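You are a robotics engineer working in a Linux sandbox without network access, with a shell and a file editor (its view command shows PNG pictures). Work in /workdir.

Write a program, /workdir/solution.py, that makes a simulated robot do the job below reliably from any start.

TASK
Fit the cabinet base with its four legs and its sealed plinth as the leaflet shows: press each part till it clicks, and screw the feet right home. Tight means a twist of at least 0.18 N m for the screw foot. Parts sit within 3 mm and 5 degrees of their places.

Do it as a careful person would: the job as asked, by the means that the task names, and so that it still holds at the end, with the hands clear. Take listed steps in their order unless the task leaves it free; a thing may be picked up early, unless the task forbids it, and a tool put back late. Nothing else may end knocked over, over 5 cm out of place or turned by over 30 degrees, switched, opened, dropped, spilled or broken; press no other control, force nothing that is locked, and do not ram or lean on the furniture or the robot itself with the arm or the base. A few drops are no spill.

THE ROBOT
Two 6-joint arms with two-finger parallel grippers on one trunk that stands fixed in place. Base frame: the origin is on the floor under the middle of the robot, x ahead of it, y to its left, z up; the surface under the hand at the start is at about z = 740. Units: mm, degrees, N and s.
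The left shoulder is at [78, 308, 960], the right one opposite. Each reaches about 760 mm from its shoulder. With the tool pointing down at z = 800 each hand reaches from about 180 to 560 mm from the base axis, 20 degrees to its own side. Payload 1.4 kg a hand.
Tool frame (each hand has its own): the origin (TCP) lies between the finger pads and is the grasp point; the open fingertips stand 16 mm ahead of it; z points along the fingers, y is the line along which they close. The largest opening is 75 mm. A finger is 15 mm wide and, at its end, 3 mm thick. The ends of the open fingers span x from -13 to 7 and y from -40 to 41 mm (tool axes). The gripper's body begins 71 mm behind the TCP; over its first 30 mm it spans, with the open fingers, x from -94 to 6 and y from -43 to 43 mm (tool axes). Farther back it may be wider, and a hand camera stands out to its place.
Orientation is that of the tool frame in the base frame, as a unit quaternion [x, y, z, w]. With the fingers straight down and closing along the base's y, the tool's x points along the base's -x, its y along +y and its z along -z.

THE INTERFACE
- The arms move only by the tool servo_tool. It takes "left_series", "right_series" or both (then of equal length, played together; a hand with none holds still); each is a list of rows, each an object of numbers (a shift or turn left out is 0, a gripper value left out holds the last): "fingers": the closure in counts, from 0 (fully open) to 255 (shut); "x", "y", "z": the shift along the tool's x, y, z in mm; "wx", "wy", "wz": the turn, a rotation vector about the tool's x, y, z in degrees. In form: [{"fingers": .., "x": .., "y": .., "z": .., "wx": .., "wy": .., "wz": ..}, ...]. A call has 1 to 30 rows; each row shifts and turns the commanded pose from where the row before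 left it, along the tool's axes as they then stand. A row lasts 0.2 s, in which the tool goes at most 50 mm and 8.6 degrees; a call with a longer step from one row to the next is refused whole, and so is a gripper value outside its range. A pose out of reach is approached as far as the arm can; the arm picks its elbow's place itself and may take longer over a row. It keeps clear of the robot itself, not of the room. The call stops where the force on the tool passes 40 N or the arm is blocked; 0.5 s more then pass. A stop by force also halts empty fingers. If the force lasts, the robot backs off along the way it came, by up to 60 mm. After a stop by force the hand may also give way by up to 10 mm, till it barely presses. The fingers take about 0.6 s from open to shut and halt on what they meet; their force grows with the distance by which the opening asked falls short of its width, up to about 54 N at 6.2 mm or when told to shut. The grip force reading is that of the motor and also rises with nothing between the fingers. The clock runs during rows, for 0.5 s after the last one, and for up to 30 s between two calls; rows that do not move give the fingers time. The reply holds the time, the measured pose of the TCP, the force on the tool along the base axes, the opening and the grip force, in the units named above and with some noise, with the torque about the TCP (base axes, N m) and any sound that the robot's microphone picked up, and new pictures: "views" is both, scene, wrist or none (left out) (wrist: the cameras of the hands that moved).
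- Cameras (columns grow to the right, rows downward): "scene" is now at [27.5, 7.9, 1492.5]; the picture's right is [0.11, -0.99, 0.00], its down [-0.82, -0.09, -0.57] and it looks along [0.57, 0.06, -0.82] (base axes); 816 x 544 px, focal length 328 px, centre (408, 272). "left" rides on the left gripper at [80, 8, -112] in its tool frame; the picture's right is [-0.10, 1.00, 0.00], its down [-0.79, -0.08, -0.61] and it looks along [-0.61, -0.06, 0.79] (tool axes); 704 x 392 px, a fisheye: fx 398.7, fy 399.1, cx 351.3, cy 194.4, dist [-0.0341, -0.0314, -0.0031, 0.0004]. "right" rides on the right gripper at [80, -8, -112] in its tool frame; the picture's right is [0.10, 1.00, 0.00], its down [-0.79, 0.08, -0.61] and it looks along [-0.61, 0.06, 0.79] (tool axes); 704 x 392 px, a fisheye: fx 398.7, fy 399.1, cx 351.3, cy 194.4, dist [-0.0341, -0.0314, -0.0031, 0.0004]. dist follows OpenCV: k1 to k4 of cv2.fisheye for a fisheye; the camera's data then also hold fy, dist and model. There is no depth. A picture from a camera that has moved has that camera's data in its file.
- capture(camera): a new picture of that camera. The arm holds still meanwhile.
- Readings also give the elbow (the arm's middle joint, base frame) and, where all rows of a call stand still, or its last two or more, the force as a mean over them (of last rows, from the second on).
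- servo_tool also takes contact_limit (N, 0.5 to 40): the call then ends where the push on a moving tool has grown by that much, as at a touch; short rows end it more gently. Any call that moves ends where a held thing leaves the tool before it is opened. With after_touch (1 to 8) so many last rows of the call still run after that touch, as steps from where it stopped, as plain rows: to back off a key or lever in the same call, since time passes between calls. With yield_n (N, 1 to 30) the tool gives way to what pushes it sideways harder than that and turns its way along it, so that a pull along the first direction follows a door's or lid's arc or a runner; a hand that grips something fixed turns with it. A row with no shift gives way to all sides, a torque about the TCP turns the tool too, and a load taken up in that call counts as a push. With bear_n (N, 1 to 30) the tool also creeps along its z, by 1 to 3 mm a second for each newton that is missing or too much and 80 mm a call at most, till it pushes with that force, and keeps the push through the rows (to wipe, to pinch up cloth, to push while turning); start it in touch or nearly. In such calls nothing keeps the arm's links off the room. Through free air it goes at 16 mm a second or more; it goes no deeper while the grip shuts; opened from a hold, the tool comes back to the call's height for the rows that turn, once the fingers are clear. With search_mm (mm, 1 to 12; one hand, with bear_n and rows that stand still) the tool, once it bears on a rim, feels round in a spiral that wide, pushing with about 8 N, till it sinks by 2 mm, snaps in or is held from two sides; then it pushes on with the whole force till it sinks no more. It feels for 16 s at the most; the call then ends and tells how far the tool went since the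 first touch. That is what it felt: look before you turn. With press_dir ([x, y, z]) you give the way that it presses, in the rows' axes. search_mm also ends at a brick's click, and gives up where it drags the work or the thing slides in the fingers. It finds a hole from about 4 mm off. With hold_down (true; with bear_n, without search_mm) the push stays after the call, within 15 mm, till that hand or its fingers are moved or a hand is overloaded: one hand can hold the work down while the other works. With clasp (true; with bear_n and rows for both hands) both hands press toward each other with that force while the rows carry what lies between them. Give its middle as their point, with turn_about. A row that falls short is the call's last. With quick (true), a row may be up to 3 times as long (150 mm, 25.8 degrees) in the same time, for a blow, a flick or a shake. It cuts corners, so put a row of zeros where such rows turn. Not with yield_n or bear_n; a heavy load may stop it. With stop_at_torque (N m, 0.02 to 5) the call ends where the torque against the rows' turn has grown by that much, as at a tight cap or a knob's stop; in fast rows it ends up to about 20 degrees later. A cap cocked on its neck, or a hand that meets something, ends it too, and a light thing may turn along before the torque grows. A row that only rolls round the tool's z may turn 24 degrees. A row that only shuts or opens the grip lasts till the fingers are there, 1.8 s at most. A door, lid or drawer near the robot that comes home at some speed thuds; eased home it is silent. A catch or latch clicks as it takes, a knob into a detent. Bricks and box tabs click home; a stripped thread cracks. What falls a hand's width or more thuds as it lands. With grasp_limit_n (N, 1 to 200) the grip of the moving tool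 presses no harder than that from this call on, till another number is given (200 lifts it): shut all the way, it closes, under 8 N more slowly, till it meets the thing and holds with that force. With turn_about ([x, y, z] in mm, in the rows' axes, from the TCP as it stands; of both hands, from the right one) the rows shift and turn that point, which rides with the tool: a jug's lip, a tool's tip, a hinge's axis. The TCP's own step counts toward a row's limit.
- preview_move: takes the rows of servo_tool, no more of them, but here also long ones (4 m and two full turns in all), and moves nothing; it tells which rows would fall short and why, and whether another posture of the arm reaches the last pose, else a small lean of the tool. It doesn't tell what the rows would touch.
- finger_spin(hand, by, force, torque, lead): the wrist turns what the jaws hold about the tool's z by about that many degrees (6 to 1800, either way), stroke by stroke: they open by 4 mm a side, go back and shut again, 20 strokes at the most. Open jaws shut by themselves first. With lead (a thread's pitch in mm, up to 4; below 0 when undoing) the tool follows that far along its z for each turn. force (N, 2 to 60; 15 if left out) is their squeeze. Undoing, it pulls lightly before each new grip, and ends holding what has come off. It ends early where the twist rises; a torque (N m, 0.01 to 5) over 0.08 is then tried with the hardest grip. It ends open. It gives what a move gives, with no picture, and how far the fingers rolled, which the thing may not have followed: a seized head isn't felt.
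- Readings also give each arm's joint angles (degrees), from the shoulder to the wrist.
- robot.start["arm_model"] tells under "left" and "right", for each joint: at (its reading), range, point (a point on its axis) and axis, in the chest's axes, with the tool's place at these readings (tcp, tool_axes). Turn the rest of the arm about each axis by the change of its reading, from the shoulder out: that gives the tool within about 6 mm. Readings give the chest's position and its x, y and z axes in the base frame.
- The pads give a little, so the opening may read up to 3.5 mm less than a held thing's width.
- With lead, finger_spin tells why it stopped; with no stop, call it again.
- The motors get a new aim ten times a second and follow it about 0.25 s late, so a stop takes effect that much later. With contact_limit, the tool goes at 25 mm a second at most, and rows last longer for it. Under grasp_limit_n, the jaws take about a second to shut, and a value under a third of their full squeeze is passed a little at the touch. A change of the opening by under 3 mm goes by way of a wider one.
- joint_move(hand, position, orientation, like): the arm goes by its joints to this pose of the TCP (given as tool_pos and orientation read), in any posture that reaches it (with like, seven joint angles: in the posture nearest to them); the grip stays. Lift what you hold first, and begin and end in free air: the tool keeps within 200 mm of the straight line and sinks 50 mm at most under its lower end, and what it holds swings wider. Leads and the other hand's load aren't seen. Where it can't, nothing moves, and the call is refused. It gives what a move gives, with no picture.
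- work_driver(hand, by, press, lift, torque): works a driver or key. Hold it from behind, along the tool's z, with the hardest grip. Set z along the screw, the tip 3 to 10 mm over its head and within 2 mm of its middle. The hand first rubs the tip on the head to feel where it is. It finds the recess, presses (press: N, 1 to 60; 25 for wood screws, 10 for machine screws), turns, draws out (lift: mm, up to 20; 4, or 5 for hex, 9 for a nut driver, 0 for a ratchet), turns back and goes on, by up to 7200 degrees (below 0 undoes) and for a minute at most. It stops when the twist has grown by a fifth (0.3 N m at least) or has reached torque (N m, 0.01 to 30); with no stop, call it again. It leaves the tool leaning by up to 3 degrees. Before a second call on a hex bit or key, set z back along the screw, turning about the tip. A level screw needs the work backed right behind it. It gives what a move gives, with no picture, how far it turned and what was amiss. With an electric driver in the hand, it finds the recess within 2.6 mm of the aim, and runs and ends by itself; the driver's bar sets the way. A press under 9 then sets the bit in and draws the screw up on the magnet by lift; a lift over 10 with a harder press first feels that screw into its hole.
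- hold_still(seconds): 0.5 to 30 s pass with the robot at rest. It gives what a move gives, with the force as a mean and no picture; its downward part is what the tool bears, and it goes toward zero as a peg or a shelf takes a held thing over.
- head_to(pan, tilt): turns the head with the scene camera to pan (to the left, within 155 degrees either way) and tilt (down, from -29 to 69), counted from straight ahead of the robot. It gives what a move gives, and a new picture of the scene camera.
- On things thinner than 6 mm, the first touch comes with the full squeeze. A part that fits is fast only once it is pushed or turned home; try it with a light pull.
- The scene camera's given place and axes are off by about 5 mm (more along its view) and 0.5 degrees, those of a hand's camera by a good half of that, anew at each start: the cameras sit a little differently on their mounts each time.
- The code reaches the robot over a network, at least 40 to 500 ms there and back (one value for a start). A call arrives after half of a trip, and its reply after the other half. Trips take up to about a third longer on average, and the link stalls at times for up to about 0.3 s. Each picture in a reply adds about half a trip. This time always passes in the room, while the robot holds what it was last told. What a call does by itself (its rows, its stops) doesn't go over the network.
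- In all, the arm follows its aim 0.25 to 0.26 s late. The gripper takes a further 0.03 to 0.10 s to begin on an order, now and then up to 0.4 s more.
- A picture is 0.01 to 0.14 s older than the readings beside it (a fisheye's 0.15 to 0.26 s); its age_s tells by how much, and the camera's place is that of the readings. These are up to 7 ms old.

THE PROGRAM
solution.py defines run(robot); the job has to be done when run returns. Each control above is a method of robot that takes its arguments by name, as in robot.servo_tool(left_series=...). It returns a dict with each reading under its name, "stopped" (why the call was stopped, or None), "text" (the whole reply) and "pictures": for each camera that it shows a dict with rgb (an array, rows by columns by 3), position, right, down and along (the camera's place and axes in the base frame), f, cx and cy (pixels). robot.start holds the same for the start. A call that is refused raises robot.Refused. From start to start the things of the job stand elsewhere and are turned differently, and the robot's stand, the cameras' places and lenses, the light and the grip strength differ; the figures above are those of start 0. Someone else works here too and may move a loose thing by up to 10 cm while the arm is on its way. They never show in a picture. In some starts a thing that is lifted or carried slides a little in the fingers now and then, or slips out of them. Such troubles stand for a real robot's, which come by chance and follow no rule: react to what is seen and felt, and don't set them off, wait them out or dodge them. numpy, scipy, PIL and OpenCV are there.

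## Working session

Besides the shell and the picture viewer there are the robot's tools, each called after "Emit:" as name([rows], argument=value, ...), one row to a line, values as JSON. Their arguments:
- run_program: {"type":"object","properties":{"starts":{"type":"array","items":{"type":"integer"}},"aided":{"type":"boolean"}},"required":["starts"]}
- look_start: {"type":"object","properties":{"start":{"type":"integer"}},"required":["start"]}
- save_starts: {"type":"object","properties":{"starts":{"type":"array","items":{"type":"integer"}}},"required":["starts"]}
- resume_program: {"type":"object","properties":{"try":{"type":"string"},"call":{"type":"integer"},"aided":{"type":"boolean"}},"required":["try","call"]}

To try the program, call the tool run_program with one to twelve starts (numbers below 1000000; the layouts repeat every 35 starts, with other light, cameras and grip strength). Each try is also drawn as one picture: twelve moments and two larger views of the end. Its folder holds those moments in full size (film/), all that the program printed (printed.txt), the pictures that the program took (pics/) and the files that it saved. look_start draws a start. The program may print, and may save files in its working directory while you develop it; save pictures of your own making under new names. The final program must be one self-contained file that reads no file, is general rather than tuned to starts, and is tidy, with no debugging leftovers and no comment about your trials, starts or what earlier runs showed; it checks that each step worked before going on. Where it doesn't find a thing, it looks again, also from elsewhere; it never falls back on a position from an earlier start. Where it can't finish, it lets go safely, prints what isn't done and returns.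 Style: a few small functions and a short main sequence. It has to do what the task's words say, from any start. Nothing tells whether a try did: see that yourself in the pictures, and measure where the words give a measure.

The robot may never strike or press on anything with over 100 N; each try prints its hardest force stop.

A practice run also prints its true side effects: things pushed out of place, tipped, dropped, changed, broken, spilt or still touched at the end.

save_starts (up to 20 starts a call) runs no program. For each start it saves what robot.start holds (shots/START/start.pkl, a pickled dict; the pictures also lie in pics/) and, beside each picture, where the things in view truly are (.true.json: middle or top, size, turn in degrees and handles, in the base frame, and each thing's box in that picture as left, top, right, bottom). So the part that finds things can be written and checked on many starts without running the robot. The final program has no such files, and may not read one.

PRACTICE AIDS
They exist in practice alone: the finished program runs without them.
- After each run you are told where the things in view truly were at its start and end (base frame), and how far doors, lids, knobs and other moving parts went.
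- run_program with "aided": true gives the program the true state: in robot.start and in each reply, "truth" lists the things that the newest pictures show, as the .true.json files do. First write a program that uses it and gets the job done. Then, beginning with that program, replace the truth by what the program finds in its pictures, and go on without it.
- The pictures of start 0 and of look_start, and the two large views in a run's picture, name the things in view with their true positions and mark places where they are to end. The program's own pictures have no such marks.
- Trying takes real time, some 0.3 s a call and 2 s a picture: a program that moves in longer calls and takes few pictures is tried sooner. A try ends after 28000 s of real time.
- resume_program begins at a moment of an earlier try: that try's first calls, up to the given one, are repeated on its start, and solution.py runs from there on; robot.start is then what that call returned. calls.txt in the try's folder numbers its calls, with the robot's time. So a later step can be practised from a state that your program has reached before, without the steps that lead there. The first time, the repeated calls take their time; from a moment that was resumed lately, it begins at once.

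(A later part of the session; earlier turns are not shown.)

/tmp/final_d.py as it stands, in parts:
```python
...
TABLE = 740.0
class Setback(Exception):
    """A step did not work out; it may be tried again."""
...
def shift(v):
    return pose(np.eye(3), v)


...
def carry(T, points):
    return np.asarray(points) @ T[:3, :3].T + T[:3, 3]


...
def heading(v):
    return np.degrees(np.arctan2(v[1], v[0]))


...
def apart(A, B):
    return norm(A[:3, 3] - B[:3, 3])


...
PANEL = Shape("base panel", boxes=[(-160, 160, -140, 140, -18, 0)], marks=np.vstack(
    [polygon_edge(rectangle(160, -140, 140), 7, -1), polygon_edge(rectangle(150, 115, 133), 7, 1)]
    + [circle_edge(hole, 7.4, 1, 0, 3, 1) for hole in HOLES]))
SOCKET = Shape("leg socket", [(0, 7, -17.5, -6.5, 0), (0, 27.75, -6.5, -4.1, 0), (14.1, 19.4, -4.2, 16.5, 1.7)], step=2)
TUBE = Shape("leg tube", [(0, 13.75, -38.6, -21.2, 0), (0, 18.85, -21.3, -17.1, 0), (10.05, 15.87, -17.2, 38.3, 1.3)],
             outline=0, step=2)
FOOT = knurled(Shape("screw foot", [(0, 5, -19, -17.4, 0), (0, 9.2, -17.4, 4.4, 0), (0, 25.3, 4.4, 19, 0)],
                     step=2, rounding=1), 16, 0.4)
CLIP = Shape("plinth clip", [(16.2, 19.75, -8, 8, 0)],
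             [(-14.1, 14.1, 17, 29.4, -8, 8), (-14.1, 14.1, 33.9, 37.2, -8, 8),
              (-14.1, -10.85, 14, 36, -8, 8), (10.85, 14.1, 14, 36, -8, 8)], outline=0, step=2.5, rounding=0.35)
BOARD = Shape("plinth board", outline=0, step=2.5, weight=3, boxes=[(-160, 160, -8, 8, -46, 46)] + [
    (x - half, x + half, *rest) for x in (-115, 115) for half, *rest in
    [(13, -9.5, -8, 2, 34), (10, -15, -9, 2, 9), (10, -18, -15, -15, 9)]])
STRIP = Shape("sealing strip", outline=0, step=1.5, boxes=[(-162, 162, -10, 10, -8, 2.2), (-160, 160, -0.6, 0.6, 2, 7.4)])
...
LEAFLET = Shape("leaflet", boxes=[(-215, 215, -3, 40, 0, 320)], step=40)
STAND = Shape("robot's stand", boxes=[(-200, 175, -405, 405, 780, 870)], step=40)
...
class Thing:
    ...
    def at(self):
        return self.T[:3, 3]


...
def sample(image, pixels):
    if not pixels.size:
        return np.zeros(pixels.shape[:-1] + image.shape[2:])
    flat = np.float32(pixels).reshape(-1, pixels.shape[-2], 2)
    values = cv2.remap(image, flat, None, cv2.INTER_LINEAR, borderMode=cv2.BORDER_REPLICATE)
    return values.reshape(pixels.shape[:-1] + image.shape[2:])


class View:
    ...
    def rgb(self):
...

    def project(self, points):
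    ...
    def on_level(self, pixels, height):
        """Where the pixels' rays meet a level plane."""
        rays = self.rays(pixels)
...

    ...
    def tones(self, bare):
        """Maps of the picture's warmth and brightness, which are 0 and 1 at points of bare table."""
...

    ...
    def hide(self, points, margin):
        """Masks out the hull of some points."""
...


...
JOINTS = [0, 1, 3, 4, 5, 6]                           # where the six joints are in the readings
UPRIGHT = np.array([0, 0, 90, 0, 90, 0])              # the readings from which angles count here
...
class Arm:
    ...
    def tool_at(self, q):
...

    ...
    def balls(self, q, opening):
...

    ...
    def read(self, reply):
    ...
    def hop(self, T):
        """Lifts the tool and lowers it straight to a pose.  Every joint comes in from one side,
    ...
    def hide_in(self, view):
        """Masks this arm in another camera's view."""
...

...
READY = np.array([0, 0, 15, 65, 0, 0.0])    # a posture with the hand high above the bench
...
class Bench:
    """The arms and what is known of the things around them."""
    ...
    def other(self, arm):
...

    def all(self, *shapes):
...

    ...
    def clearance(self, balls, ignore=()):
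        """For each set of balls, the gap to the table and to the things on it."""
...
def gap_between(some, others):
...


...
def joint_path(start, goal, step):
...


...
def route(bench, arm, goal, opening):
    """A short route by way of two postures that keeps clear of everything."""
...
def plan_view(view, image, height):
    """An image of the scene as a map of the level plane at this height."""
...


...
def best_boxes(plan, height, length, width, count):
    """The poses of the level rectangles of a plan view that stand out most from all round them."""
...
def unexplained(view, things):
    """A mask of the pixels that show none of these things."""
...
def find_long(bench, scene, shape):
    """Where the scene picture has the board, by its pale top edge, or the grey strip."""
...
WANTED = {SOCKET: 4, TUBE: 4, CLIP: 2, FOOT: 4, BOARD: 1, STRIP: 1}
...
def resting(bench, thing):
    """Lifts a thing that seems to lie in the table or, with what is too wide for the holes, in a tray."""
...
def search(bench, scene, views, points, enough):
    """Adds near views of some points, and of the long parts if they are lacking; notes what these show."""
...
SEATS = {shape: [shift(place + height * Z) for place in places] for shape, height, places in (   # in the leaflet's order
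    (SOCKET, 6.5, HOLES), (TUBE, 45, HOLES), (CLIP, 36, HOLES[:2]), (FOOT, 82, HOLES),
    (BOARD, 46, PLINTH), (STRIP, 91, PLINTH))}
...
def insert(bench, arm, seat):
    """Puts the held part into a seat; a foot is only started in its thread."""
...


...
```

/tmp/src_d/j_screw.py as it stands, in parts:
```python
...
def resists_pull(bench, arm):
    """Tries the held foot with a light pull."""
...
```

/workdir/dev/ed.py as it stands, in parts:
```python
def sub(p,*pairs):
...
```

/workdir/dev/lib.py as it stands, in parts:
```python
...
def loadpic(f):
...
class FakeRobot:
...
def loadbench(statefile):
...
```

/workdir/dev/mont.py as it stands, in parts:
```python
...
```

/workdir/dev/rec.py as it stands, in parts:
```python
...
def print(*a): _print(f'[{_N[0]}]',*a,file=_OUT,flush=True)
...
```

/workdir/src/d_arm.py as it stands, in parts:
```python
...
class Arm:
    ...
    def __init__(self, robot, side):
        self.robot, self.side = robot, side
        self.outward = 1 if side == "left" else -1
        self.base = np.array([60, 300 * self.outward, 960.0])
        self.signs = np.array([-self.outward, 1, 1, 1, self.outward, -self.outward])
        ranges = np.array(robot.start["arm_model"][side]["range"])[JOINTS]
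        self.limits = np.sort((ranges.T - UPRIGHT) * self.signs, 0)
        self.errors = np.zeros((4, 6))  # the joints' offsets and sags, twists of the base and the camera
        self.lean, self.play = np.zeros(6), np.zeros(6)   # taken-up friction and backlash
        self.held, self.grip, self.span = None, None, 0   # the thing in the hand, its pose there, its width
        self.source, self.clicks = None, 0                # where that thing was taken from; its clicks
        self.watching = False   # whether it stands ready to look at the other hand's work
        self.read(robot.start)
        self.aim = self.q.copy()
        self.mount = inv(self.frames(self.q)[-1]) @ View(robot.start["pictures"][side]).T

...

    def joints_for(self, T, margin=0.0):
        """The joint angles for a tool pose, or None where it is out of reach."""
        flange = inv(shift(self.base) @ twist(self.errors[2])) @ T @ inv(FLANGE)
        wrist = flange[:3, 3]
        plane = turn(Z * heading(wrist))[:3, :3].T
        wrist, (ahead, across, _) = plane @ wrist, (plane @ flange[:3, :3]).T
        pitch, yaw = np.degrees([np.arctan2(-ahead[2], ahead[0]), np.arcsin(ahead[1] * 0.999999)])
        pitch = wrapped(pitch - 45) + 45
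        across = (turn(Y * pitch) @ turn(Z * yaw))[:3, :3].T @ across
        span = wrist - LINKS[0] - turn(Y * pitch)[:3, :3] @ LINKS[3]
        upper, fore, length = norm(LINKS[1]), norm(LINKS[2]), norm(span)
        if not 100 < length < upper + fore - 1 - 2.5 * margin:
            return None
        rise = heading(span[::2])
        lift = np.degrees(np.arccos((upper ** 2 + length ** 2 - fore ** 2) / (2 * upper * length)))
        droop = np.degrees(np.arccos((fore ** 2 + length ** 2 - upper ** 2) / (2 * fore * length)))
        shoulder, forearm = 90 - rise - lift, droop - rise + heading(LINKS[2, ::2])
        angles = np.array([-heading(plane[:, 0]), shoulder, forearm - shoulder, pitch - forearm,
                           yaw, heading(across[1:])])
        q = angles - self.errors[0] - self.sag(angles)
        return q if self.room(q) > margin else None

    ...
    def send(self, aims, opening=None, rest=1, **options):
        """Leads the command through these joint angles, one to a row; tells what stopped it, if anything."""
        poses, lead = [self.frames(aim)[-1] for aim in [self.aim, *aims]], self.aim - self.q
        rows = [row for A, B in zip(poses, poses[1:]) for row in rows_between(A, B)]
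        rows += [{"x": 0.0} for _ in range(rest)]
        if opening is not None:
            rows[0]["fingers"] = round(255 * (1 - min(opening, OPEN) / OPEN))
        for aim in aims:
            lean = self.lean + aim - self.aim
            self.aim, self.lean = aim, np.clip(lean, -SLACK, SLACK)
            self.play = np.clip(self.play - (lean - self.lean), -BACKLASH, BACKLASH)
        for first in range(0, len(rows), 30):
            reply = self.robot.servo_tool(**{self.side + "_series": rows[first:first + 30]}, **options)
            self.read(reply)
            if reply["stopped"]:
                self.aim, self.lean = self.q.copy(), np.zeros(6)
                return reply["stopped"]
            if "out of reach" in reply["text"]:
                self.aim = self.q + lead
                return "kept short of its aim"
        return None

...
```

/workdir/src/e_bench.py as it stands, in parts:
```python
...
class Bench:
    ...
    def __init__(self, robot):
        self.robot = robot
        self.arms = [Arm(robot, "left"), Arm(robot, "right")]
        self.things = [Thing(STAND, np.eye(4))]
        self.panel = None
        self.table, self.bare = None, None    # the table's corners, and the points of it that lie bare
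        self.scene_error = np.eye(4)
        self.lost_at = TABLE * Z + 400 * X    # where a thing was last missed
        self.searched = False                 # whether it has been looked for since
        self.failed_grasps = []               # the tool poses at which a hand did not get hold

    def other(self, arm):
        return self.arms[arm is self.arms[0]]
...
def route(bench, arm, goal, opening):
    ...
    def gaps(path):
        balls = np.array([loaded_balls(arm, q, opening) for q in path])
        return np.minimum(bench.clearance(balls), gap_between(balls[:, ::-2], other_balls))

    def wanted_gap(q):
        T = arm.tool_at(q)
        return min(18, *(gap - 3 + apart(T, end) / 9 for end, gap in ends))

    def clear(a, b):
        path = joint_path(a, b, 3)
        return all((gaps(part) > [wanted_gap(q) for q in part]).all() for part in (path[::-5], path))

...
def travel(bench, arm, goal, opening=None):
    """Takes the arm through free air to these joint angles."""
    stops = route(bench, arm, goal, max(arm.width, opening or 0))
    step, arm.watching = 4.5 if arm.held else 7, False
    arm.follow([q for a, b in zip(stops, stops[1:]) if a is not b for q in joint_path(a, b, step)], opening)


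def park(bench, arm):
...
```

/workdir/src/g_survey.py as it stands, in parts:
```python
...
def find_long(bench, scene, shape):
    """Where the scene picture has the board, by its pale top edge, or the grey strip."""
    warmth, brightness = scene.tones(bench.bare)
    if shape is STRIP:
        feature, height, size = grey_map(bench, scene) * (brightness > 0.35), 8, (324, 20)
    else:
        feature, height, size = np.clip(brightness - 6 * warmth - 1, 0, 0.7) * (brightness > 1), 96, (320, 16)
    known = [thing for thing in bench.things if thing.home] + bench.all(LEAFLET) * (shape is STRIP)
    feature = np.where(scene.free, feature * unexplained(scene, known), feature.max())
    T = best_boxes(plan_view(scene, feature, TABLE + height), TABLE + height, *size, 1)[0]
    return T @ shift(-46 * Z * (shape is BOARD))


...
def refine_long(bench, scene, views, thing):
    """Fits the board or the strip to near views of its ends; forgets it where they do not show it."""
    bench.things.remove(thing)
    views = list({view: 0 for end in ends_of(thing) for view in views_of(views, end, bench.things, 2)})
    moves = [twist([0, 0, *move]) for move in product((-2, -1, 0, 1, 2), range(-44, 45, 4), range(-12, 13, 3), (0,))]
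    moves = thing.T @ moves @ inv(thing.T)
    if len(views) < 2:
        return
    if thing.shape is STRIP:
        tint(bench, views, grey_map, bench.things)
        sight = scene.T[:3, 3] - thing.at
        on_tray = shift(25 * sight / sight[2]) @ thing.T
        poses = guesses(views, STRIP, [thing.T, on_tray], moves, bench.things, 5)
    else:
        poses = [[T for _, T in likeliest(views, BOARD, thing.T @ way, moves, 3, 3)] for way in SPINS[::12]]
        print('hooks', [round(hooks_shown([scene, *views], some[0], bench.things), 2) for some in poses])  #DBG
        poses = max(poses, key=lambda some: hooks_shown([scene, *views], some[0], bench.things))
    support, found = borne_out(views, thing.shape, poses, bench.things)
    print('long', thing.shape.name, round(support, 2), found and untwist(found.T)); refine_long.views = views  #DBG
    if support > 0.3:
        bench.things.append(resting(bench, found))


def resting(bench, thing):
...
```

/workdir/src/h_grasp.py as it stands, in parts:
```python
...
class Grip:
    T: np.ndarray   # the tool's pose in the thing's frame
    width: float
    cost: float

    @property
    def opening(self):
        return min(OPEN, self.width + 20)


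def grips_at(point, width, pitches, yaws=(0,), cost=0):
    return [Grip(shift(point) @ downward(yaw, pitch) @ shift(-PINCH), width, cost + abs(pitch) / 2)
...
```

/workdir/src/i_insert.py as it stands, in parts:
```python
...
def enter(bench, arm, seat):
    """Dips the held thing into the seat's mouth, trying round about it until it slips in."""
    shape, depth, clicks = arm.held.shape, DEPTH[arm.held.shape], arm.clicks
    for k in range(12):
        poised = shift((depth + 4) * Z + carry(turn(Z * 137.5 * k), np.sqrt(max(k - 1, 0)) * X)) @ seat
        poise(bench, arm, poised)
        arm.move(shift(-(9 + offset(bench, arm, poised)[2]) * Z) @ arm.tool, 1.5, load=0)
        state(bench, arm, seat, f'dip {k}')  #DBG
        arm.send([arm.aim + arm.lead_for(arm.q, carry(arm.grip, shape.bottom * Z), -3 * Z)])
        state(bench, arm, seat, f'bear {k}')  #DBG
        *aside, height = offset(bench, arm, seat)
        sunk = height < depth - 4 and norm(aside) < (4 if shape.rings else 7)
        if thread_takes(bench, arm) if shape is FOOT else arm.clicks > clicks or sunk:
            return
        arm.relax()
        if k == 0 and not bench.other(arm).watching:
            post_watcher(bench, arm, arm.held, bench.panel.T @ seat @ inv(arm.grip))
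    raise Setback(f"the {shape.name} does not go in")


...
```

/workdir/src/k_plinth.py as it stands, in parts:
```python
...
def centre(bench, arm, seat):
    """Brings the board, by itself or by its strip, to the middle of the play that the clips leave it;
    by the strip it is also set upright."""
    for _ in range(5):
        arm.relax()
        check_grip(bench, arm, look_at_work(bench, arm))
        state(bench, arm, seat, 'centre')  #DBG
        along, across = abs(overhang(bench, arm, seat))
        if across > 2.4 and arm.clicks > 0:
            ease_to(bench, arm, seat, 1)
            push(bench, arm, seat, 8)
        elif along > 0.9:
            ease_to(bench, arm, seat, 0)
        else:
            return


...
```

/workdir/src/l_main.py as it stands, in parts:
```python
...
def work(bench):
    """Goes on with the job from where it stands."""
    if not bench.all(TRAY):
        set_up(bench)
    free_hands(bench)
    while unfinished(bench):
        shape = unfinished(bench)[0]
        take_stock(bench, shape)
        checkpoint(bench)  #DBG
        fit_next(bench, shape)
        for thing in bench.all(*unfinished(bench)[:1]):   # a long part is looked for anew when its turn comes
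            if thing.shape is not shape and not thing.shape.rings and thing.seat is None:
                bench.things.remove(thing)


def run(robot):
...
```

Emit:
resume_program(try="038_start139", call=211)

```text
start 139: the program ran to its end; ended at 546 s after 4 calls; force stops 0; side effects: pl socket2 is still touched; picture: runs/041_start139/film.png
truly, at the start (base frame, mm): cabinet base panel middle [385.0, -101.0, 749.0], turned -91.0 degrees; plinth clip middle [440.0, 139.0, 773.0], turned 81.0 degrees; plinth clip middle [454.0, -336.0, 773.0], turned -103.0 degrees; plinth board middle [364.0, -552.0, 792.0], turned 178.0 degrees; leg socket middle [299.0, 343.0, 768.0], turned 73.0 degrees; leg tube middle [253.0, 130.0, 786.0], turned -89.0 degrees; screw foot middle [411.0, 219.0, 762.0], turned -89.0 degrees; leg socket middle [231.0, -269.0, 768.0], turned 138.0 degrees; leg tube middle [598.0, -144.0, 779.0], turned 34.0 degrees; screw foot middle [410.0, -416.0, 762.0], turned -91.0 degrees; leg socket middle [445.0, 395.0, 758.0], turned -135.0 degrees; leg tube middle [600.0, 178.0, 758.0], turned 118.0 degrees; screw foot middle [635.0, 127.0, 759.0], turned -171.0 degrees; leg socket middle [330.0, -415.0, 771.0], turned -91.0 degrees; leg tube middle [331.0, -330.0, 786.0], turned -91.0 degrees; screw foot middle [581.0, -386.0, 759.0], turned 86.0 degrees
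truly, at the end (base frame, mm): cabinet base panel middle [385.0, -101.0, 749.0], turned -91.0 degrees; plinth clip middle [440.0, 139.0, 773.0], turned 81.0 degrees; plinth clip middle [454.0, -336.0, 773.0], turned -103.0 degrees; plinth board middle [364.0, -552.0, 792.0], turned 178.0 degrees; leg socket middle [299.0, 342.0, 768.0], turned 73.0 degrees; leg tube middle [253.0, 130.0, 786.0], turned -89.0 degrees; screw foot middle [411.0, 219.0, 762.0], turned -89.0 degrees; leg socket middle [230.0, -268.0, 768.0], turned 138.0 degrees; leg tube middle [598.0, -144.0, 779.0], turned 34.0 degrees; screw foot middle [410.0, -416.0, 762.0], turned -91.0 degrees; leg socket middle [411.0, 7.0, 776.0], turned 164.0 degrees; leg tube middle [600.0, 178.0, 758.0], turned 118.0 degrees; screw foot middle [635.0, 127.0, 759.0], turned -171.0 degrees; leg socket middle [330.0, -415.0, 771.0], turned -91.0 degrees; leg tube middle [331.0, -330.0, 786.0], turned -91.0 degrees; screw foot middle [581.0, -386.0, 759.0], turned 86.0 degrees
ow a turn about the tool's z of: [0.0, -90.0]
chest position: [-0.2, -0.2, 959.9]
chest axes: [[1.0, 0.0, 0.0002], [0.0, 1.0, 0.0], [-0.0002, 0.0, 1.0]]
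head pan, tilt: [-9.5, 61.8]
t: 542.2
left_tool_pos: [430.7, 11.3, 800.8]
left_orientation: [0.368, 0.926, -0.042, 0.076]
left_force: [-2.0, 0.8, 15.3]
left_torque: [-0.13, 0.13, -0.04]
left_grip_width: 4.1
left_grasp_force: 58.1
left_joint angles: [37.6, 53.1, 0.0, 67.5, 49.7, 87.7, -5.5]
left_elbow: [242.9, 159.0, 1118.0]
right_tool_pos: [264.9, -41.8, 955.7]
right_orientation: [-0.65, 0.668, -0.223, 0.286]
right_force: [1.5, -1.3, -1.8]
right_torque: [0.05, 0.04, 0.08]
right_grip_width: 75.1
right_grasp_force: 0.0
right_joint angles: [72.3, 3.6, 0.0, 116.8, 39.1, 128.2, -23.4]
right_elbow: [71.2, -265.1, 1223.2]
right joints allow a turn about the tool's z of: [150.0, -90.0]
chest position: [-0.2, -0.2, 959.9]
chest axes: [[1.0, 0.0, 0.0002], [0.0, 1.0, 0.0], [-0.0002, 0.0, 1.0]]
head pan, tilt: [-9.5, 61.8]
t: 543.6
left_tool_pos: [426.8, 14.2, 803.7]
left_orientation: [0.368, 0.926, -0.041, 0.068]
left_force: [2.7, -1.2, 3.1]
left_torque: [-0.11, -0.11, -0.01]
left_grip_width: 4.1
left_grasp_force: 58.4
left_joint angles: [37.6, 52.6, 0.0, 67.8, 50.8, 87.6, -5.6]
left_elbow: [242.1, 160.0, 1120.2]
right_tool_pos: [264.9, -41.8, 955.7]
right_orientation: [-0.65, 0.667, -0.223, 0.287]
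right_force: [0.7, -0.9, -1.2]
right_torque: [0.01, 0.01, 0.0]
right_grip_width: 75.1
right_grasp_force: 0.0
right_joint angles: [72.3, 3.6, 0.0, 116.8, 39.1, 128.2, -23.4]
right_elbow: [71.2, -265.1, 1223.2]
left joints allow a turn about the tool's z of: [110.0, -120.0]
chest position: [0.0, -0.2, 959.9]
chest axes: [[1.0, 0.0, 0.0], [0.0, 1.0, 0.0], [0.0, 0.0, 1.0]]
head pan, tilt: [-9.5, 61.8]
t: 545.6
left_tool_pos: [426.5, 15.2, 803.7]
left_orientation: [0.368, 0.927, -0.04, 0.066]
left_force: [1.6, -2.2, 4.0]
left_torque: [-0.13, -0.07, -0.01]
left_grip_width: 4.1
left_grasp_force: 57.5
left_joint angles: [37.5, 52.6, 0.0, 67.8, 51.0, 87.6, -5.6]
left_elbow: [242.1, 160.0, 1120.2]
right_tool_pos: [249.1, -450.0, 997.8]
right_orientation: [-0.002, 1.0, -0.004, -0.003]
right_force: [-0.9, 1.7, -1.0]
right_torque: [-0.01, -0.04, -0.06]
right_grip_width: 75.1
right_grasp_force: 0.1
right_joint angles: [-32.4, 1.1, 0.0, 99.5, 79.3, 90.6, -32.5]
right_elbow: [81.0, -313.1, 1224.0]
chest position: [-0.1, -0.2, 959.9]
chest axes: [[1.0, -0.0001, 0.0001], [0.0001, 1.0, 0.0], [-0.0001, 0.0, 1.0]]
head pan, tilt: [-9.5, 61.8]
```

```bash
cd /workdir; cp /tmp/final_d.py solution.py; ls runs/038_start143/pics | grep scene | tail -50 | tr '\n' ' '; cd dev; cat > /tmp/t143.py <<'EOF'
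import sys; sys.path.insert(0,'/workdir/dev')
from lib import *
import lib
b=loadbench('/workdir/runs/039_start143/state0100.pkl')
for t in b.things: print(t.shape.name, t.at)
print(b.table)
EOF
python3 /tmp/t143.py
```

```text
217_scene.json 217_scene.png 245_scene.json 245_scene.png 275_scene.json 275_scene.png 339_scene.json 339_scene.png 364_scene.json 364_scene.png 389_scene.json 389_scene.png 413_scene.json 413_scene.png 435_scene.json 435_scene.png 462_scene.json 462_scene.png 492_scene.json 492_scene.png 525_scene.json 525_scene.png 588_scene.json 588_scene.png 622_scene.json 622_scene.png 692_scene.json 692_scene.png 718_scene.json 718_scene.png 795_scene.json 795_scene.png 819_scene.json 819_scene.png 878_scene.json 878_scene.png 880_scene.json 880_scene.png 908_scene.json 908_scene.png 909_scene.json 909_scene.png 937_scene.json 937_scene.png 938_scene.json 938_scene.png 968_scene.json 968_scene.png 969_scene.json 969_scene.png robot's stand [0. 0. 0.]
base panel [320.39 -51.68 758.  ]
tray [326.93 217.77 765.  ]
tray [ 340.64 -325.93  765.  ]
leaflet [ 615. -145.  740.]
plinth board [ 382.8  -460.35  790.7 ]
sealing strip [337.12 360.48 747.72]
leg tube [285.41 173.26 786.29]
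leg tube [205.87 176.07 786.32]
leg tube [ 527.06 -156.23  778.13]
leg socket [260.45 417.35 758.56]
screw foot [ 361.99 -365.66  761.55]
leg tube [ 215.4  -567.7   779.75]
screw foot [641.1  255.38 758.57]
screw foot [368.99 256.45 763.44]
leg socket [ 280.54 -234.09  768.46]
screw foot [ 378.31 -563.22  758.55]
plinth clip [ 394.76 -281.8   772.97]
plinth clip [452.59 163.05 773.1 ]
leg socket [345.52 317.26 764.01]
leg socket [ 501.14 -269.64  759.21]
[[ 154. -738.  740.]
 [ 154.  634.  740.]
 [ 862.  634.  740.]
 [ 862. -738.  740.]]
```

```bash
cd /workdir; grep -v -E '^(left_|right_|chest|head|t:)' runs/041_start139/printed.txt | cut -c1-500; grep -E 'tool_pos' runs/041_start139/printed.txt; cd dev; cat > /tmp/t143.py <<'EOF'
import sys; sys.path.insert(0,'/workdir/dev')
from lib import *
import lib
b=loadbench('/workdir/runs/039_start143/state0100.pkl')
b.things=[t for t in b.things if t.shape not in WANTED]
for s in (SOCKET,TUBE,CLIP,FOOT):
    for seat in SEATS[s]: b.things.append(Thing(s,b.panel.T@seat,seat,True))
v=loadpic('/workdir/runs/038_start143/pics/1453_scene.png'); v.T=v.T@b.scene_error
for a in b.arms:
    a.q=READY+[75*a.outward,0,0,0,0,0]; a.hide_in(v)
v.hide(STAND.points,4)
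v.free*=cv2.fillConvexPoly(0*v.free,np.int32(v.project(b.table)),1)
T=find_long(b,v,BOARD); print(T[:3,3],heading(T[:3,0]))
T=find_long(b,v,STRIP); print(T[:3,3],heading(T[:3,0]))
warmth, brightness = v.tones(b.bare)
feature=np.clip(brightness - 6 * warmth - 1, 0, 0.7) * (brightness > 1)
known=[t for t in b.things if t.home]
f=np.where(v.free, feature*unexplained(v,known), feature.max())
im=np.vstack([v.rgb[...,::-1], np.dstack([f/0.7*255]*3)]).astype(np.uint8)
cv2.imwrite('/tmp/m.png',im)
P=carry(shift([382.8,-460.35,836]),[[x,0,0] for x in range(-140,141,40)])
px=v.project(P); print(sample(np.float32(warmth),px),sample(np.float32(brightness),px))
EOF
python3 /tmp/t143.py
```

```text
right hand out of reach, approached as far as the arm can: row 2 (row 2: the arm would meet the other arm; short by 9.0 mm and 2.0 degrees)
right joints allow a turn about the tool's z of: [0.0, -90.0]
right joints allow a turn about the tool's z of: [0.0, -90.0]
right joints allow a turn about the tool's z of: [150.0, -90.0]
left joints allow a turn about the tool's z of: [110.0, -120.0]
left_tool_pos: [430.4, 11.5, 800.9]
right_tool_pos: [294.3, -37.6, 923.7]
left_tool_pos: [430.5, 11.4, 800.9]
right_tool_pos: [294.4, -37.5, 923.8]
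left_tool_pos: [430.7, 11.3, 800.8]
right_tool_pos: [264.9, -41.8, 955.7]
left_tool_pos: [426.8, 14.2, 803.7]
right_tool_pos: [264.9, -41.8, 955.7]
left_tool_pos: [426.5, 15.2, 803.7]
right_tool_pos: [249.1, -450.0, 997.8]
[ 379.89 -455.93  790.  ] 1.5000000000000002
[348. 360. 748.] 0.0
[-0.07 -0.07 -0.07 -0.07 -0.07 -0.08 -0.08 -0.08] [1.39 1.39 1.41 1.45 1.45 1.46 1.47 1.45]
```

View /tmp/m.png

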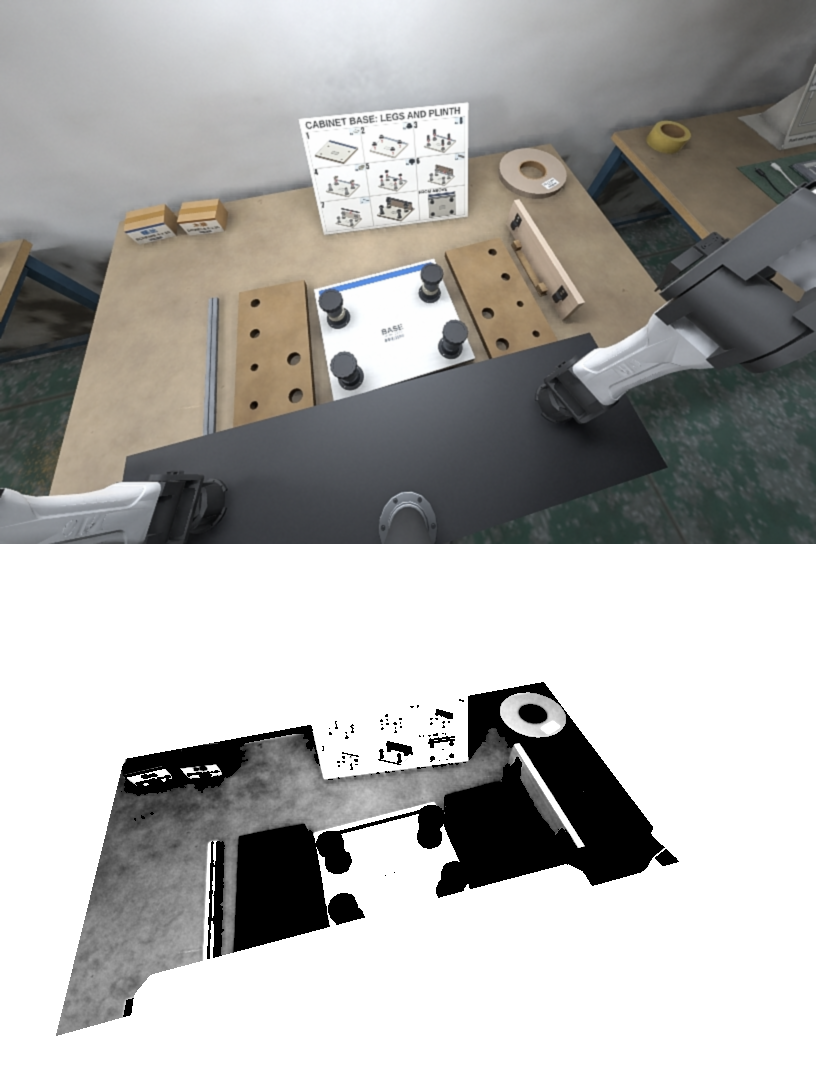

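```bash
cd /workdir/dev; cat > /tmp/t2.py <<'EOF'
import sys; sys.path.insert(0,'/workdir/dev')
from lib import *
R='/workdir/runs/038_start143/pics/'
fs=sorted(glob.glob(R+'*.png'),key=lambda f:int(os.path.basename(f).split('_')[0]))
sel=[f for f in fs if 909<int(os.path.basename(f).split('_')[0])<938]
ims=[]
for f in sel:
    v=loadpic(f); print(os.path.basename(f), v.T[:3,3].round(), v.on_level(np.array([[352,196.]]),830).round())
    if 'scene' not in f: ims.append(cv2.putText(cv2.resize(cv2.imread(f),(440,245)),os.path.basename(f),(5,20),0,0.6,(0,0,255),2))
while len(ims)%3: ims.append(0*ims[0])
cv2.imwrite('/tmp/m.png',np.vstack([np.hstack(ims[k:k+3]) for k in range(0,len(ims),3)]))
EOF
python3 /tmp/t2.py
```

```text
910_left.png [  95.  468. 1072.] [[181. 719. 830.]]
912_left.png [ 245.  212. 1051.] [[289.  73. 830.]]
914_left.png [ 233.   88. 1066.] [[290. 171. 830.]]
916_right.png [  96. -469. 1070.] [[ 185. -718.  830.]]
918_right.png [ 342. -212. 1039.] [[ 466. -115.  830.]]
920_right.png [ 281. -128. 1034.] [[ 501. -110.  830.]]
922_left.png [  97.  471. 1069.] [[182. 721. 830.]]
924_left.png [ 207.  138. 1068.] [[289.  79. 830.]]
926_left.png [ 257.  257. 1026.] [[262.  22. 830.]]
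929_right.png [  98. -468. 1068.] [[ 189. -714.  830.]]
931_right.png [ 312. -183. 1041.] [[ 476. -154.  830.]]
933_right.png [ 295.  -77. 1035.] [[ 494. -162.  830.]]
937_scene.png [  22.  -18. 1488.] [[685. -34. 830.]]
```

View /tmp/m.png

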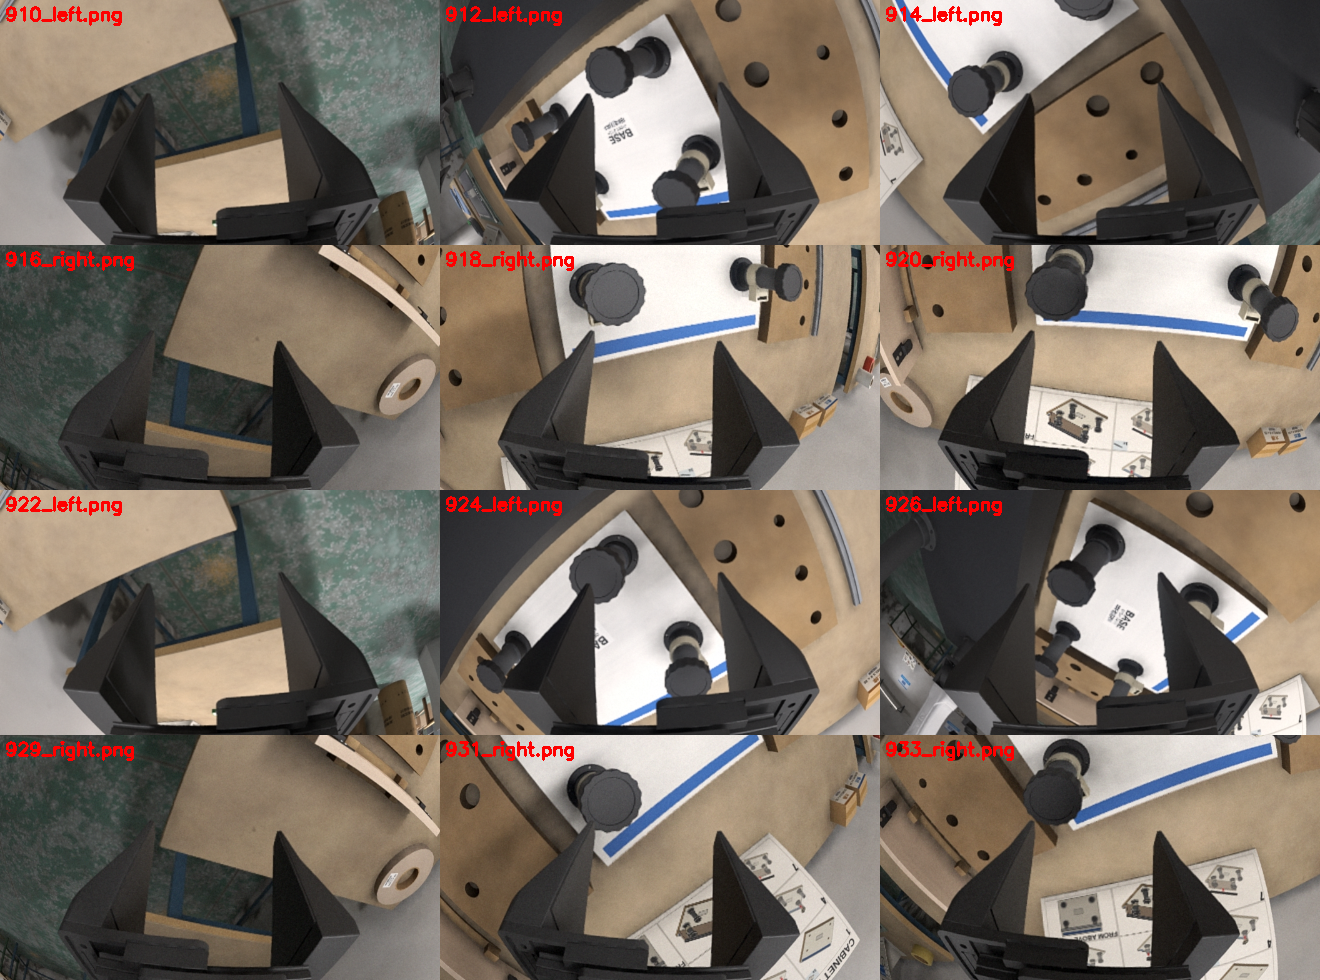

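```bash
cd /workdir/dev; grep -E 'joint angles' ../runs/041_start139/printed.txt | head -2; grep -E 'joint angles' ../runs/040_start139/printed.txt | head -2;  cat ../runs/040_start139/printed.txt | head -20 | cut -c1-200; cat > /tmp/t3.py <<'EOF'
import sys,re; sys.path.insert(0,'/workdir/dev')
from lib import *
b=Bench(FakeRobot(34))
txt=open('/workdir/runs/041_start139/printed.txt').read()
for a in b.arms:
    j=eval(re.search(a.side+r'_joint angles: (.*)',txt).group(1)); a.q=(np.array(j)[JOINTS]-UPRIGHT)*a.signs
L,R=b.arms; L.width=4
lb,rb=L.balls(L.q,4),R.balls(R.q,75)
G=norm(rb[:,None,:3]-lb[:,:3],axis=-1)-rb[:,3:]-lb[:,3]
i,k=np.unravel_index(G.argmin(),G.shape); print(G.min(),i-len(rb),k-len(lb),rb[i],lb[k], gap_between(rb[::-2],lb[::-2]))
goal=READY+[-75,0,0,0,0,0]
st=route(b,R,goal,75); print(np.array(st))
print([round(gap_between(R.balls(q,75),lb)) for a,c in zip(st,st[1:]) if a is not c for q in joint_path(a,c,7)])
EOF
python3 /tmp/t3.py; sed -n '/^def withdraw/,/^def put_aside/p;/^def check_grip/,/^def /p' ../src/h_grasp.py; grep -n "span" ../src/*.py
```

```text
left_joint angles: [37.6, 53.1, 0.0, 67.5, 49.7, 87.8, -5.5]
right_joint angles: [67.7, 8.2, 0.0, 120.2, 27.3, 126.9, -29.5]
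left_joint angles: [37.5, 51.8, 0.0, 68.0, 49.9, 89.1, -5.8]
right_joint angles: [63.9, 14.9, 0.0, 123.4, 15.1, 125.9, -35.4]
t: 326.9
left_tool_pos: [434.1, 15.9, 809.2]
left_orientation: [0.368, 0.925, -0.031, 0.084]
left_force: [3.4, 1.1, 6.2]
left_torque: [0.06, 0.05, -0.03]
left_grip_width: 4.7
left_grasp_force: 58.1
left_joint angles: [37.5, 51.8, 0.0, 68.0, 49.9, 89.1, -5.8]
left_elbow: [240.9, 162.0, 1123.0]
right_tool_pos: [320.1, -37.1, 882.9]
right_orientation: [0.66, -0.653, 0.236, -0.287]
right_force: [-0.2, -0.7, 1.2]
right_torque: [-0.01, 0.01, -0.04]
right_grip_width: 75.1
right_grasp_force: 0.1
right_joint angles: [63.9, 14.9, 0.0, 123.4, 15.1, 125.9, -35.4]
right_elbow: [99.0, -221.1, 1215.1]
left j
left [-37.5  51.8 -22.   49.9  -0.9   5.8] [430.2  18.  807.4] [3.4 1.1 6.2] 4.7
right [ 63.9  14.9  33.4  15.1 -35.9 -35.4] [319.5 -48.2 870. ] [-0.2 -0.7  1.2] 75.1
43.04797747312659 -99 -5 [ 295.3    49.08 1013.97    0.  ] [ 340.14   84.26 1077.09   42.  ] 43.04797747312659
[[ 67.7   8.2  30.2  27.3 -36.9 -29.5]
 [ 67.7   8.2  30.2  27.3 -36.9 -29.5]
 [-75.    0.   15.   65.    0.    0. ]
 [-75.    0.   15.   65.    0.    0. ]]
[41, 42, 37, 32, 30, 32, 31, 42, 52, 64, 83, 103, 138, 181, 229, 278, 327, 368, 399, 417, 420, 422, 424, 425, 426, 426, 427, 427, 427, 427]
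def check_grip(bench, arm, views):
    """Sees how the held thing sits in the fingers; the first view is the arm's own."""
    shape, to_tool, views = arm.held.shape, inv(views[0].tool), [copy(view) for view in views]
    screens = [Thing(part.shape, to_tool @ part.T) for part in bench.all(TUBE, CLIP, FOOT) if not shape.rings]
    spread = 1, 5, 1 + 3 * (shape is CLIP and arm.width < 45), 5, 0.5 * len(views) ** 2, 5
    for view in views:
        view.T = to_tool @ view.T
    found = fit(views, shape, arm.grip, np.repeat((0.6, 0.3), 3) if shape is FOOT else spread, (4, 3, 2), screens)
    for angle in (-7.5, 0, 7.5) if shape in (FOOT, CLIP) else (0,):
        for _, guess in likeliest(views, shape, arm.grip @ turn(Z * angle), SLIPS, 2, 3, screens):
            slipped = fit(views, shape, guess, spread, (7, 5, 3, 2, 2), screens, arm.grip)
            doubt = 0.01 + apart(slipped.T, found.T) * (0.01 if shape.rings else 0.003)
            found = slipped if slipped.support > found.support + doubt else found
    [show(f'h{k}', v, [(shape, found.T)]) for k, v in enumerate(views)]; print('  inhand', round(found.support, 2), untwist(inv(arm.grip) @ found.T), arm.width)  #DBG
    if found.support < (0.38 if len(views) == 1 else 0.25):
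        raise Setback(f"the {shape.name} has moved in the fingers")
    arm.grip = found.T


def approach(bench, arm, T, grip):
def withdraw(arm, rise=50):
    """Lifts the hand, or draws it back where it cannot reach any higher."""
    paths = (arm.line(arm.tool, above(arm.tool @ shift(-back * Z), rise - back)) for back in (0, rise / 2, rise))
    arm.follow(next(filter(None, paths), []))


def let_go(arm):
    """Eases off, opens the fingers and lifts them clear."""
    arm.relax()
    tool = arm.tool
    arm.set_fingers(arm.width + 20)
    if arm.held:
        arm.held.T, arm.held.clicks, arm.held = tool @ arm.grip, arm.clicks, None
    withdraw(arm)


# ---------------------------------------------------------------- changing the grip

RESTS = {SOCKET: [tipped(27), tipped(113)], TUBE: [tipped(0), tipped(93)], FOOT: [tipped(52), tipped(90)],
         CLIP: [tipped(0), *ON_EDGE], BOARD: [tipped(0)], STRIP: [tipped(0)]}   # the stances in which parts lie still


def resting_places(bench, thing):
    """Some random poses in which a thing would rest on a free part of the bench."""
    shape, bare = thing.shape, KDTree(bench.bare[:, :2])
    supports = [None] * 8 + bench.all(PANEL) + bench.all(TRAY) * (not shape.rings)
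    for support in CHANCE.choice(supports, 3000):
        spot = carry(support.T, CHANCE.uniform(-1, 1, 3) * [60, 30, 0]) if support else CHANCE.choice(bench.bare)
        T = standing(shape, turn(Z * CHANCE.uniform(0, 360)) @ CHANCE.choice(RESTS[shape]), spot)
        points = carry(T, shape.points[::10])
        if support or bare.query((points[:, None] + disc(25, 25))[..., :2])[0].max() < 12:
            if all(other.shape.distance(carry(inv(other.T), points)).min() > 25
                   for other in bench.things if other not in (thing, support)):
                yield T


def set_down(bench, arm, T):
    """Leaves the held thing at rest in a pose."""
    travel(bench, arm, arm.reach(above(T @ inv(arm.grip), 40)))
    arm.hop(shift(4 * Z) @ T @ inv(arm.grip))
    arm.move(shift(-5 * Z) @ arm.tool, 1.5, load=0)
    thing = arm.held
    let_go(arm)
    thing.T, thing.seat = T, None


def cheapest(first, second):
    """The least cost of a hold that two sets of ways have in common, and that hold."""
    return min(((first[hold][0] + second[hold][0], hold) for hold in first if hold in second),
               key=lambda way: way[0], default=(np.inf, None))


def put_aside(bench, arm):
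../src/d_arm.py:51:        self.held, self.grip, self.span = None, None, 0   # the thing in the hand, its pose there, its width
../src/d_arm.py:100:        span = wrist - LINKS[0] - turn(Y * pitch)[:3, :3] @ LINKS[3]
../src/d_arm.py:101:        upper, fore, length = norm(LINKS[1]), norm(LINKS[2]), norm(span)
../src/d_arm.py:104:        rise = heading(span[::2])
../src/h_grasp.py:140:    arm.held, arm.grip, arm.span = thing, shift(miss * [1, 0, 1]) @ inv(grip.T), arm.width
../src/h_grasp.py:244:    arm.held, arm.grip, arm.span, arm.source = foot, aligned(28 * Z - 11.7 * axis, axis, Z), arm.width, foot.T
../src/j_screw.py:96:            arm.held, arm.grip, arm.span, foot.turned = foot, inv(tool), arm.width, 0
../src/l_main.py:141:    if arm.held is None or abs(arm.width - arm.span) > 5:
```

```bash
cd /workdir/dev; cat > /tmp/e1.py <<'EOF'
from ed import *
sub('d',("""        self.watching = False   # whether it stands ready to look at the other hand's work
""","""        self.watching = False   # whether it stands ready to look at the other hand's work
        self.balks = 0          # how often the robot has held it back since it last got through
"""),
("""                self.aim = self.q + lead
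""","""                self.aim, self.balks = self.q + lead, self.balks + 1
"""),
("""    def joints_for(self, T, margin=0.0):
""","""    @property
    def holding(self):
        return self.held is not None and abs(self.width - self.span) <= 5

    def joints_for(self, T, margin=0.0):
"""))
sub('e',("""        return np.minimum(bench.clearance(balls), gap_between(balls[:, ::-2], other_balls))

    def wanted_gap(q):
        T = arm.tool_at(q)
        return min(18, *(gap - 3 + apart(T, end) / 9 for end, gap in ends))
""","""        return np.c_[bench.clearance(balls), gap_between(balls[:, ::-2], other_balls)]

    def wanted_gaps(q):
        T = arm.tool_at(q)
        return np.min([(18, min(20 + 25 * arm.balks, 70)), *(gap - 3 + apart(T, end) / 9 for end, gap in ends)], 0)
"""),("[wanted_gap(q) for q","[wanted_gaps(q) for q"),
("""for q in joint_path(a, b, step)], opening)
""","""for q in joint_path(a, b, step)], opening)
    arm.balks = 0
"""),
("""        self.failed_grasps = []               # the tool poses at which a hand did not get hold
""","""        self.failed_grasps = []               # the tool poses at which a hand did not get hold
        self.mirages = []                     # the long parts that near views did not bear out
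"""))
sub('g',("""    known = [thing for thing in bench.things if thing.home] + bench.all(LEAFLET) * (shape is STRIP)
""","""    known = [thing for thing in bench.things if thing.home] + bench.all(LEAFLET if shape is STRIP else PANEL)
"""),
("""    T = best_boxes(plan_view(scene, feature, TABLE + height), TABLE + height, *size, 1)[0]
""","""    tried = [thing.at[:2] for thing in bench.mirages if thing.shape is shape]
    poses = best_boxes(plan_view(scene, feature, TABLE + height), TABLE + height, *size, 1 + min(len(tried) // 2, 3))
    T = min(poses, key=lambda T: sum(norm(T[:2, 3] - place) < 40 for place in tried))
"""),
("""    bench.things.remove(thing)
    views = list({view""","""    bench.things.remove(thing)
    bench.mirages.append(thing)
    views = list({view"""),
("""    if support > 0.3:
        bench.things.append(resting(bench, found))
""","""    if support > 0.3:
        bench.mirages.remove(thing)
        bench.things.append(resting(bench, found))
"""))
sub('i',("""    for _ in range(5):
        arm.hop(bench.panel.T @ place @ inv(arm.grip))
""","""    for _ in range(5):
        if not arm.holding:
            raise Setback(f"the {arm.held.shape.name} has slipped out of the fingers")
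        arm.hop(bench.panel.T @ place @ inv(arm.grip))
"""),
("""        if k == 0 and not bench.other(arm).watching:
""","""        if k == 0 and arm.holding and not bench.other(arm).watching:
"""))
sub('l',("""    if arm.held is None or abs(arm.width - arm.span) > 5:
        return False
    return arm.held.seat is None or not (resists_pull(bench, arm) if arm.held.shape is FOOT else arm.clicks > 0)
""","""    if not arm.holding:
        return False
    return arm.held.seat is None or not (resists_pull(bench, arm) if arm.held.shape is FOOT else arm.clicks > 0)
"""))
EOF
PYTHONPATH=. python3 /tmp/e1.py; sed -i 's/^goal=READY/R.balks=int(sys.argv[1]); goal=READY/' /tmp/t3.py; python3 /tmp/t3.py 1; python3 /tmp/t3.py 2; python3 /tmp/t143.py; sed -n '/^def take_hold/,/^def pick_up/p' ../src/h_grasp.py; sed -n '/^def thread_takes/,/^def [a-s]/p' ../src/j_screw.py; grep -n "def state" -A8 *.py | head -14; grep -h -E "poised" ../runs/03[0-7]*/log.txt | head -3
```

```text
43.04797747312659 -99 -5 [ 295.3    49.08 1013.97    0.  ] [ 340.14   84.26 1077.09   42.  ] 43.04797747312659
[[ 67.7   8.2  30.2  27.3 -36.9 -29.5]
 [ 67.7   0.   15.   65.    0.  -29.5]
 [-75.    0.   15.   65.    0.    0. ]
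 [-75.    0.   15.   65.    0.    0. ]]
[43, 44, 51, 62, 68, 71, 70, 69, 64, 61, 60, 61, 60, 69, 76, 94, 106, 114, 138, 169, 208, 253, 300, 345, 378, 407, 418, 420, 422, 423, 424, 425, 426, 426, 427, 427]
43.04797747312659 -99 -5 [ 295.3    49.08 1013.97    0.  ] [ 340.14   84.26 1077.09   42.  ] 43.04797747312659
[[ 67.7   8.2  30.2  27.3 -36.9 -29.5]
 [ 67.7   0.   15.   65.    0.  -29.5]
 [-75.    0.   15.   65.    0.    0. ]
 [-75.    0.   15.   65.    0.    0. ]]
[43, 44, 51, 62, 68, 71, 70, 69, 64, 61, 60, 61, 60, 69, 76, 94, 106, 114, 138, 169, 208, 253, 300, 345, 378, 407, 418, 420, 422, 423, 424, 425, 426, 426, 427, 427]
[ 379.89 -455.93  790.  ] 1.5000000000000002
[348. 360. 748.] 0.0
[-0.07 -0.07 -0.07 -0.07 -0.07 -0.08 -0.08 -0.08] [1.39 1.39 1.41 1.45 1.45 1.46 1.47 1.45]
def take_hold(bench, arm, thing, grip):
    goal, arm.source, arm.clicks = thing.T @ grip.T, thing.T, thing.clicks
    arm.move(above(goal, 9), 8, grip.opening)
    arm.move(goal, 2)
    arm.settle(goal)
    arrived = apart(arm.tool, goal) < 5
    if arrived:
        arm.set_fingers(0)
        arm.send([], rest=2)
    print('  grip', arm.width, untwist(inv(thing.T @ grip.T) @ arm.tool))  #DBG
    if not arrived or abs(arm.width + 1 - grip.width) > 4:
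        bench.failed_grasps.append(goal)
        raise bench.lose(thing)
    miss = carry(inv(arm.tool) @ thing.T, grip.T[:3, 3])
    arm.held, arm.grip, arm.span = thing, shift(miss * [1, 0, 1]) @ inv(grip.T), arm.width
    if thing.shape in LEGS:   # the fingers square a round thing up
        arm.grip = aligned(arm.grip[:3, 3] * [1, 0, 1], arm.grip[:3, 2] * [1, 0, 1], arm.grip[:3, 1])


def pick_up(bench, arm, thing, grip):
def thread_takes(bench, arm):
    """Gives the held foot a first turn; tells whether its thread has taken."""
    foot = shift(-1 * Z) @ arm.tool @ arm.grip
    arm.follow(spin(arm, foot, inv(arm.grip), FIRST_TURN, 6, LEAD), load=arm.lead_for(arm.q, PINCH, -3 * Z))
    state(bench, arm, arm.held.seat, 'turned')  #DBG
    return resists_pull(bench, arm)


def longest_stroke(bench, foot):
x.py:3:def state(b,a,seat,tag=''):
x.py-4-    goal=b.panel.T@seat; P=inv(goal)@a.tool@a.grip; o=offset(b,a,seat); print('   ',tag,o,'rot',untwist(P)[:3],'F',a.force,tr(a.held.shape,goal[:3,3])[0] if tag in('poised','pulled') else '')
x.py-5-def checkpoint(b):
x.py-6-    b.arms[0].send([]); dump(b); print('== t',_LOG[-1][2]['t'],'cpu',round(time.process_time()),'home',sum(t.home for t in b.things))
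x.py-7-    if _LOG[-1][2]['t']>TMAX or sum(t.home for t in b.things)>=NMAX: raise KeyError('stop')
x.py-8-def resume(robot,b): return restore(robot,STATE) if 'STATE' in globals() else b
x.py-9-TMAX=2600; NMAX=99
x.py-10-_run=run
x.py-11-@harness
[136]     poised [-1.1  1.8 -1.6] rot [ 0.2  0.3 -0.1] F [0.3 0.9 0.9] [([370.0, 67.0, 777.0], 121.0, 1)]
[138]     poised [-0.4 -0.4 -2.4] rot [-0.3 -0.8  0. ] F [-0.4  0.3  0.6] [([370.0, 64.0, 776.0], 122.0, 0)]
[161]     poised [-1.3 -0.7  0.1] rot [ 0.1  0.4 -0.3] F [ 0.9 -0.8  1.1] [([378.0, -166.0, 779.0], 8.0, 0)]
```

```bash
cd /workdir; diff -r /tmp/src_d src | grep -c '^[<>]'; cat > /tmp/w.py <<'EOF'
import glob,re
n=0
for f in sorted(glob.glob('/workdir/runs/0[23]*/log.txt')):
    span=None; name=None
    L=open(f).read().splitlines()
    for i,l in enumerate(L):
        m=re.search(r'\] plan (\w+ \w+)',l)
        if m: name=m.group(1)
        m=re.search(r'\]\s+grip ([\d.]+)',l)
        if m: span=float(m.group(1))
        m=re.search(r'inhand ([\d.]+) .*\] ([\d.]+)$',l)
        if m and span:
            n+=1
            if abs(float(m.group(2))-span)>3: print(f.split('/')[-2],name,span,l[:110],'| next:',L[i+1][:60] if i+1<len(L) else '')
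print(n)
EOF
python3 /tmp/w.py | tail -25; sed -n '/^def resists_pull/,/^def thread_takes/p' src/j_screw.py
```

```text
31
5107
def resists_pull(bench, arm):
    """Tries the held foot with a light pull."""
    start, foot, clicks = arm.tool, arm.tool @ arm.grip, arm.clicks
    arm.relax()
    for lift in range(3, 12, 2):
        arm.follow(arm.line(arm.tool, shift(lift * Z) @ start, 2) or [], load=0)
        state(bench, arm, arm.held.seat, 'pulled')  #DBG
        if arm.clicks < clicks:   # the pull has drawn the tube out of its socket's catch
            if not press_home(bench, arm, inv(bench.panel.T) @ foot, arm.clicks):
                tube = min(bench.all(TUBE), key=lambda tube: apart(tube.T, foot))
                tube.home, tube.clicks = False, 0
            return True
        if arm.tool[2, 3] > start[2, 3] + 2.2:
            return False
        if arm.force[2] < -4.5:
            break
    return True


def thread_takes(bench, arm):
```

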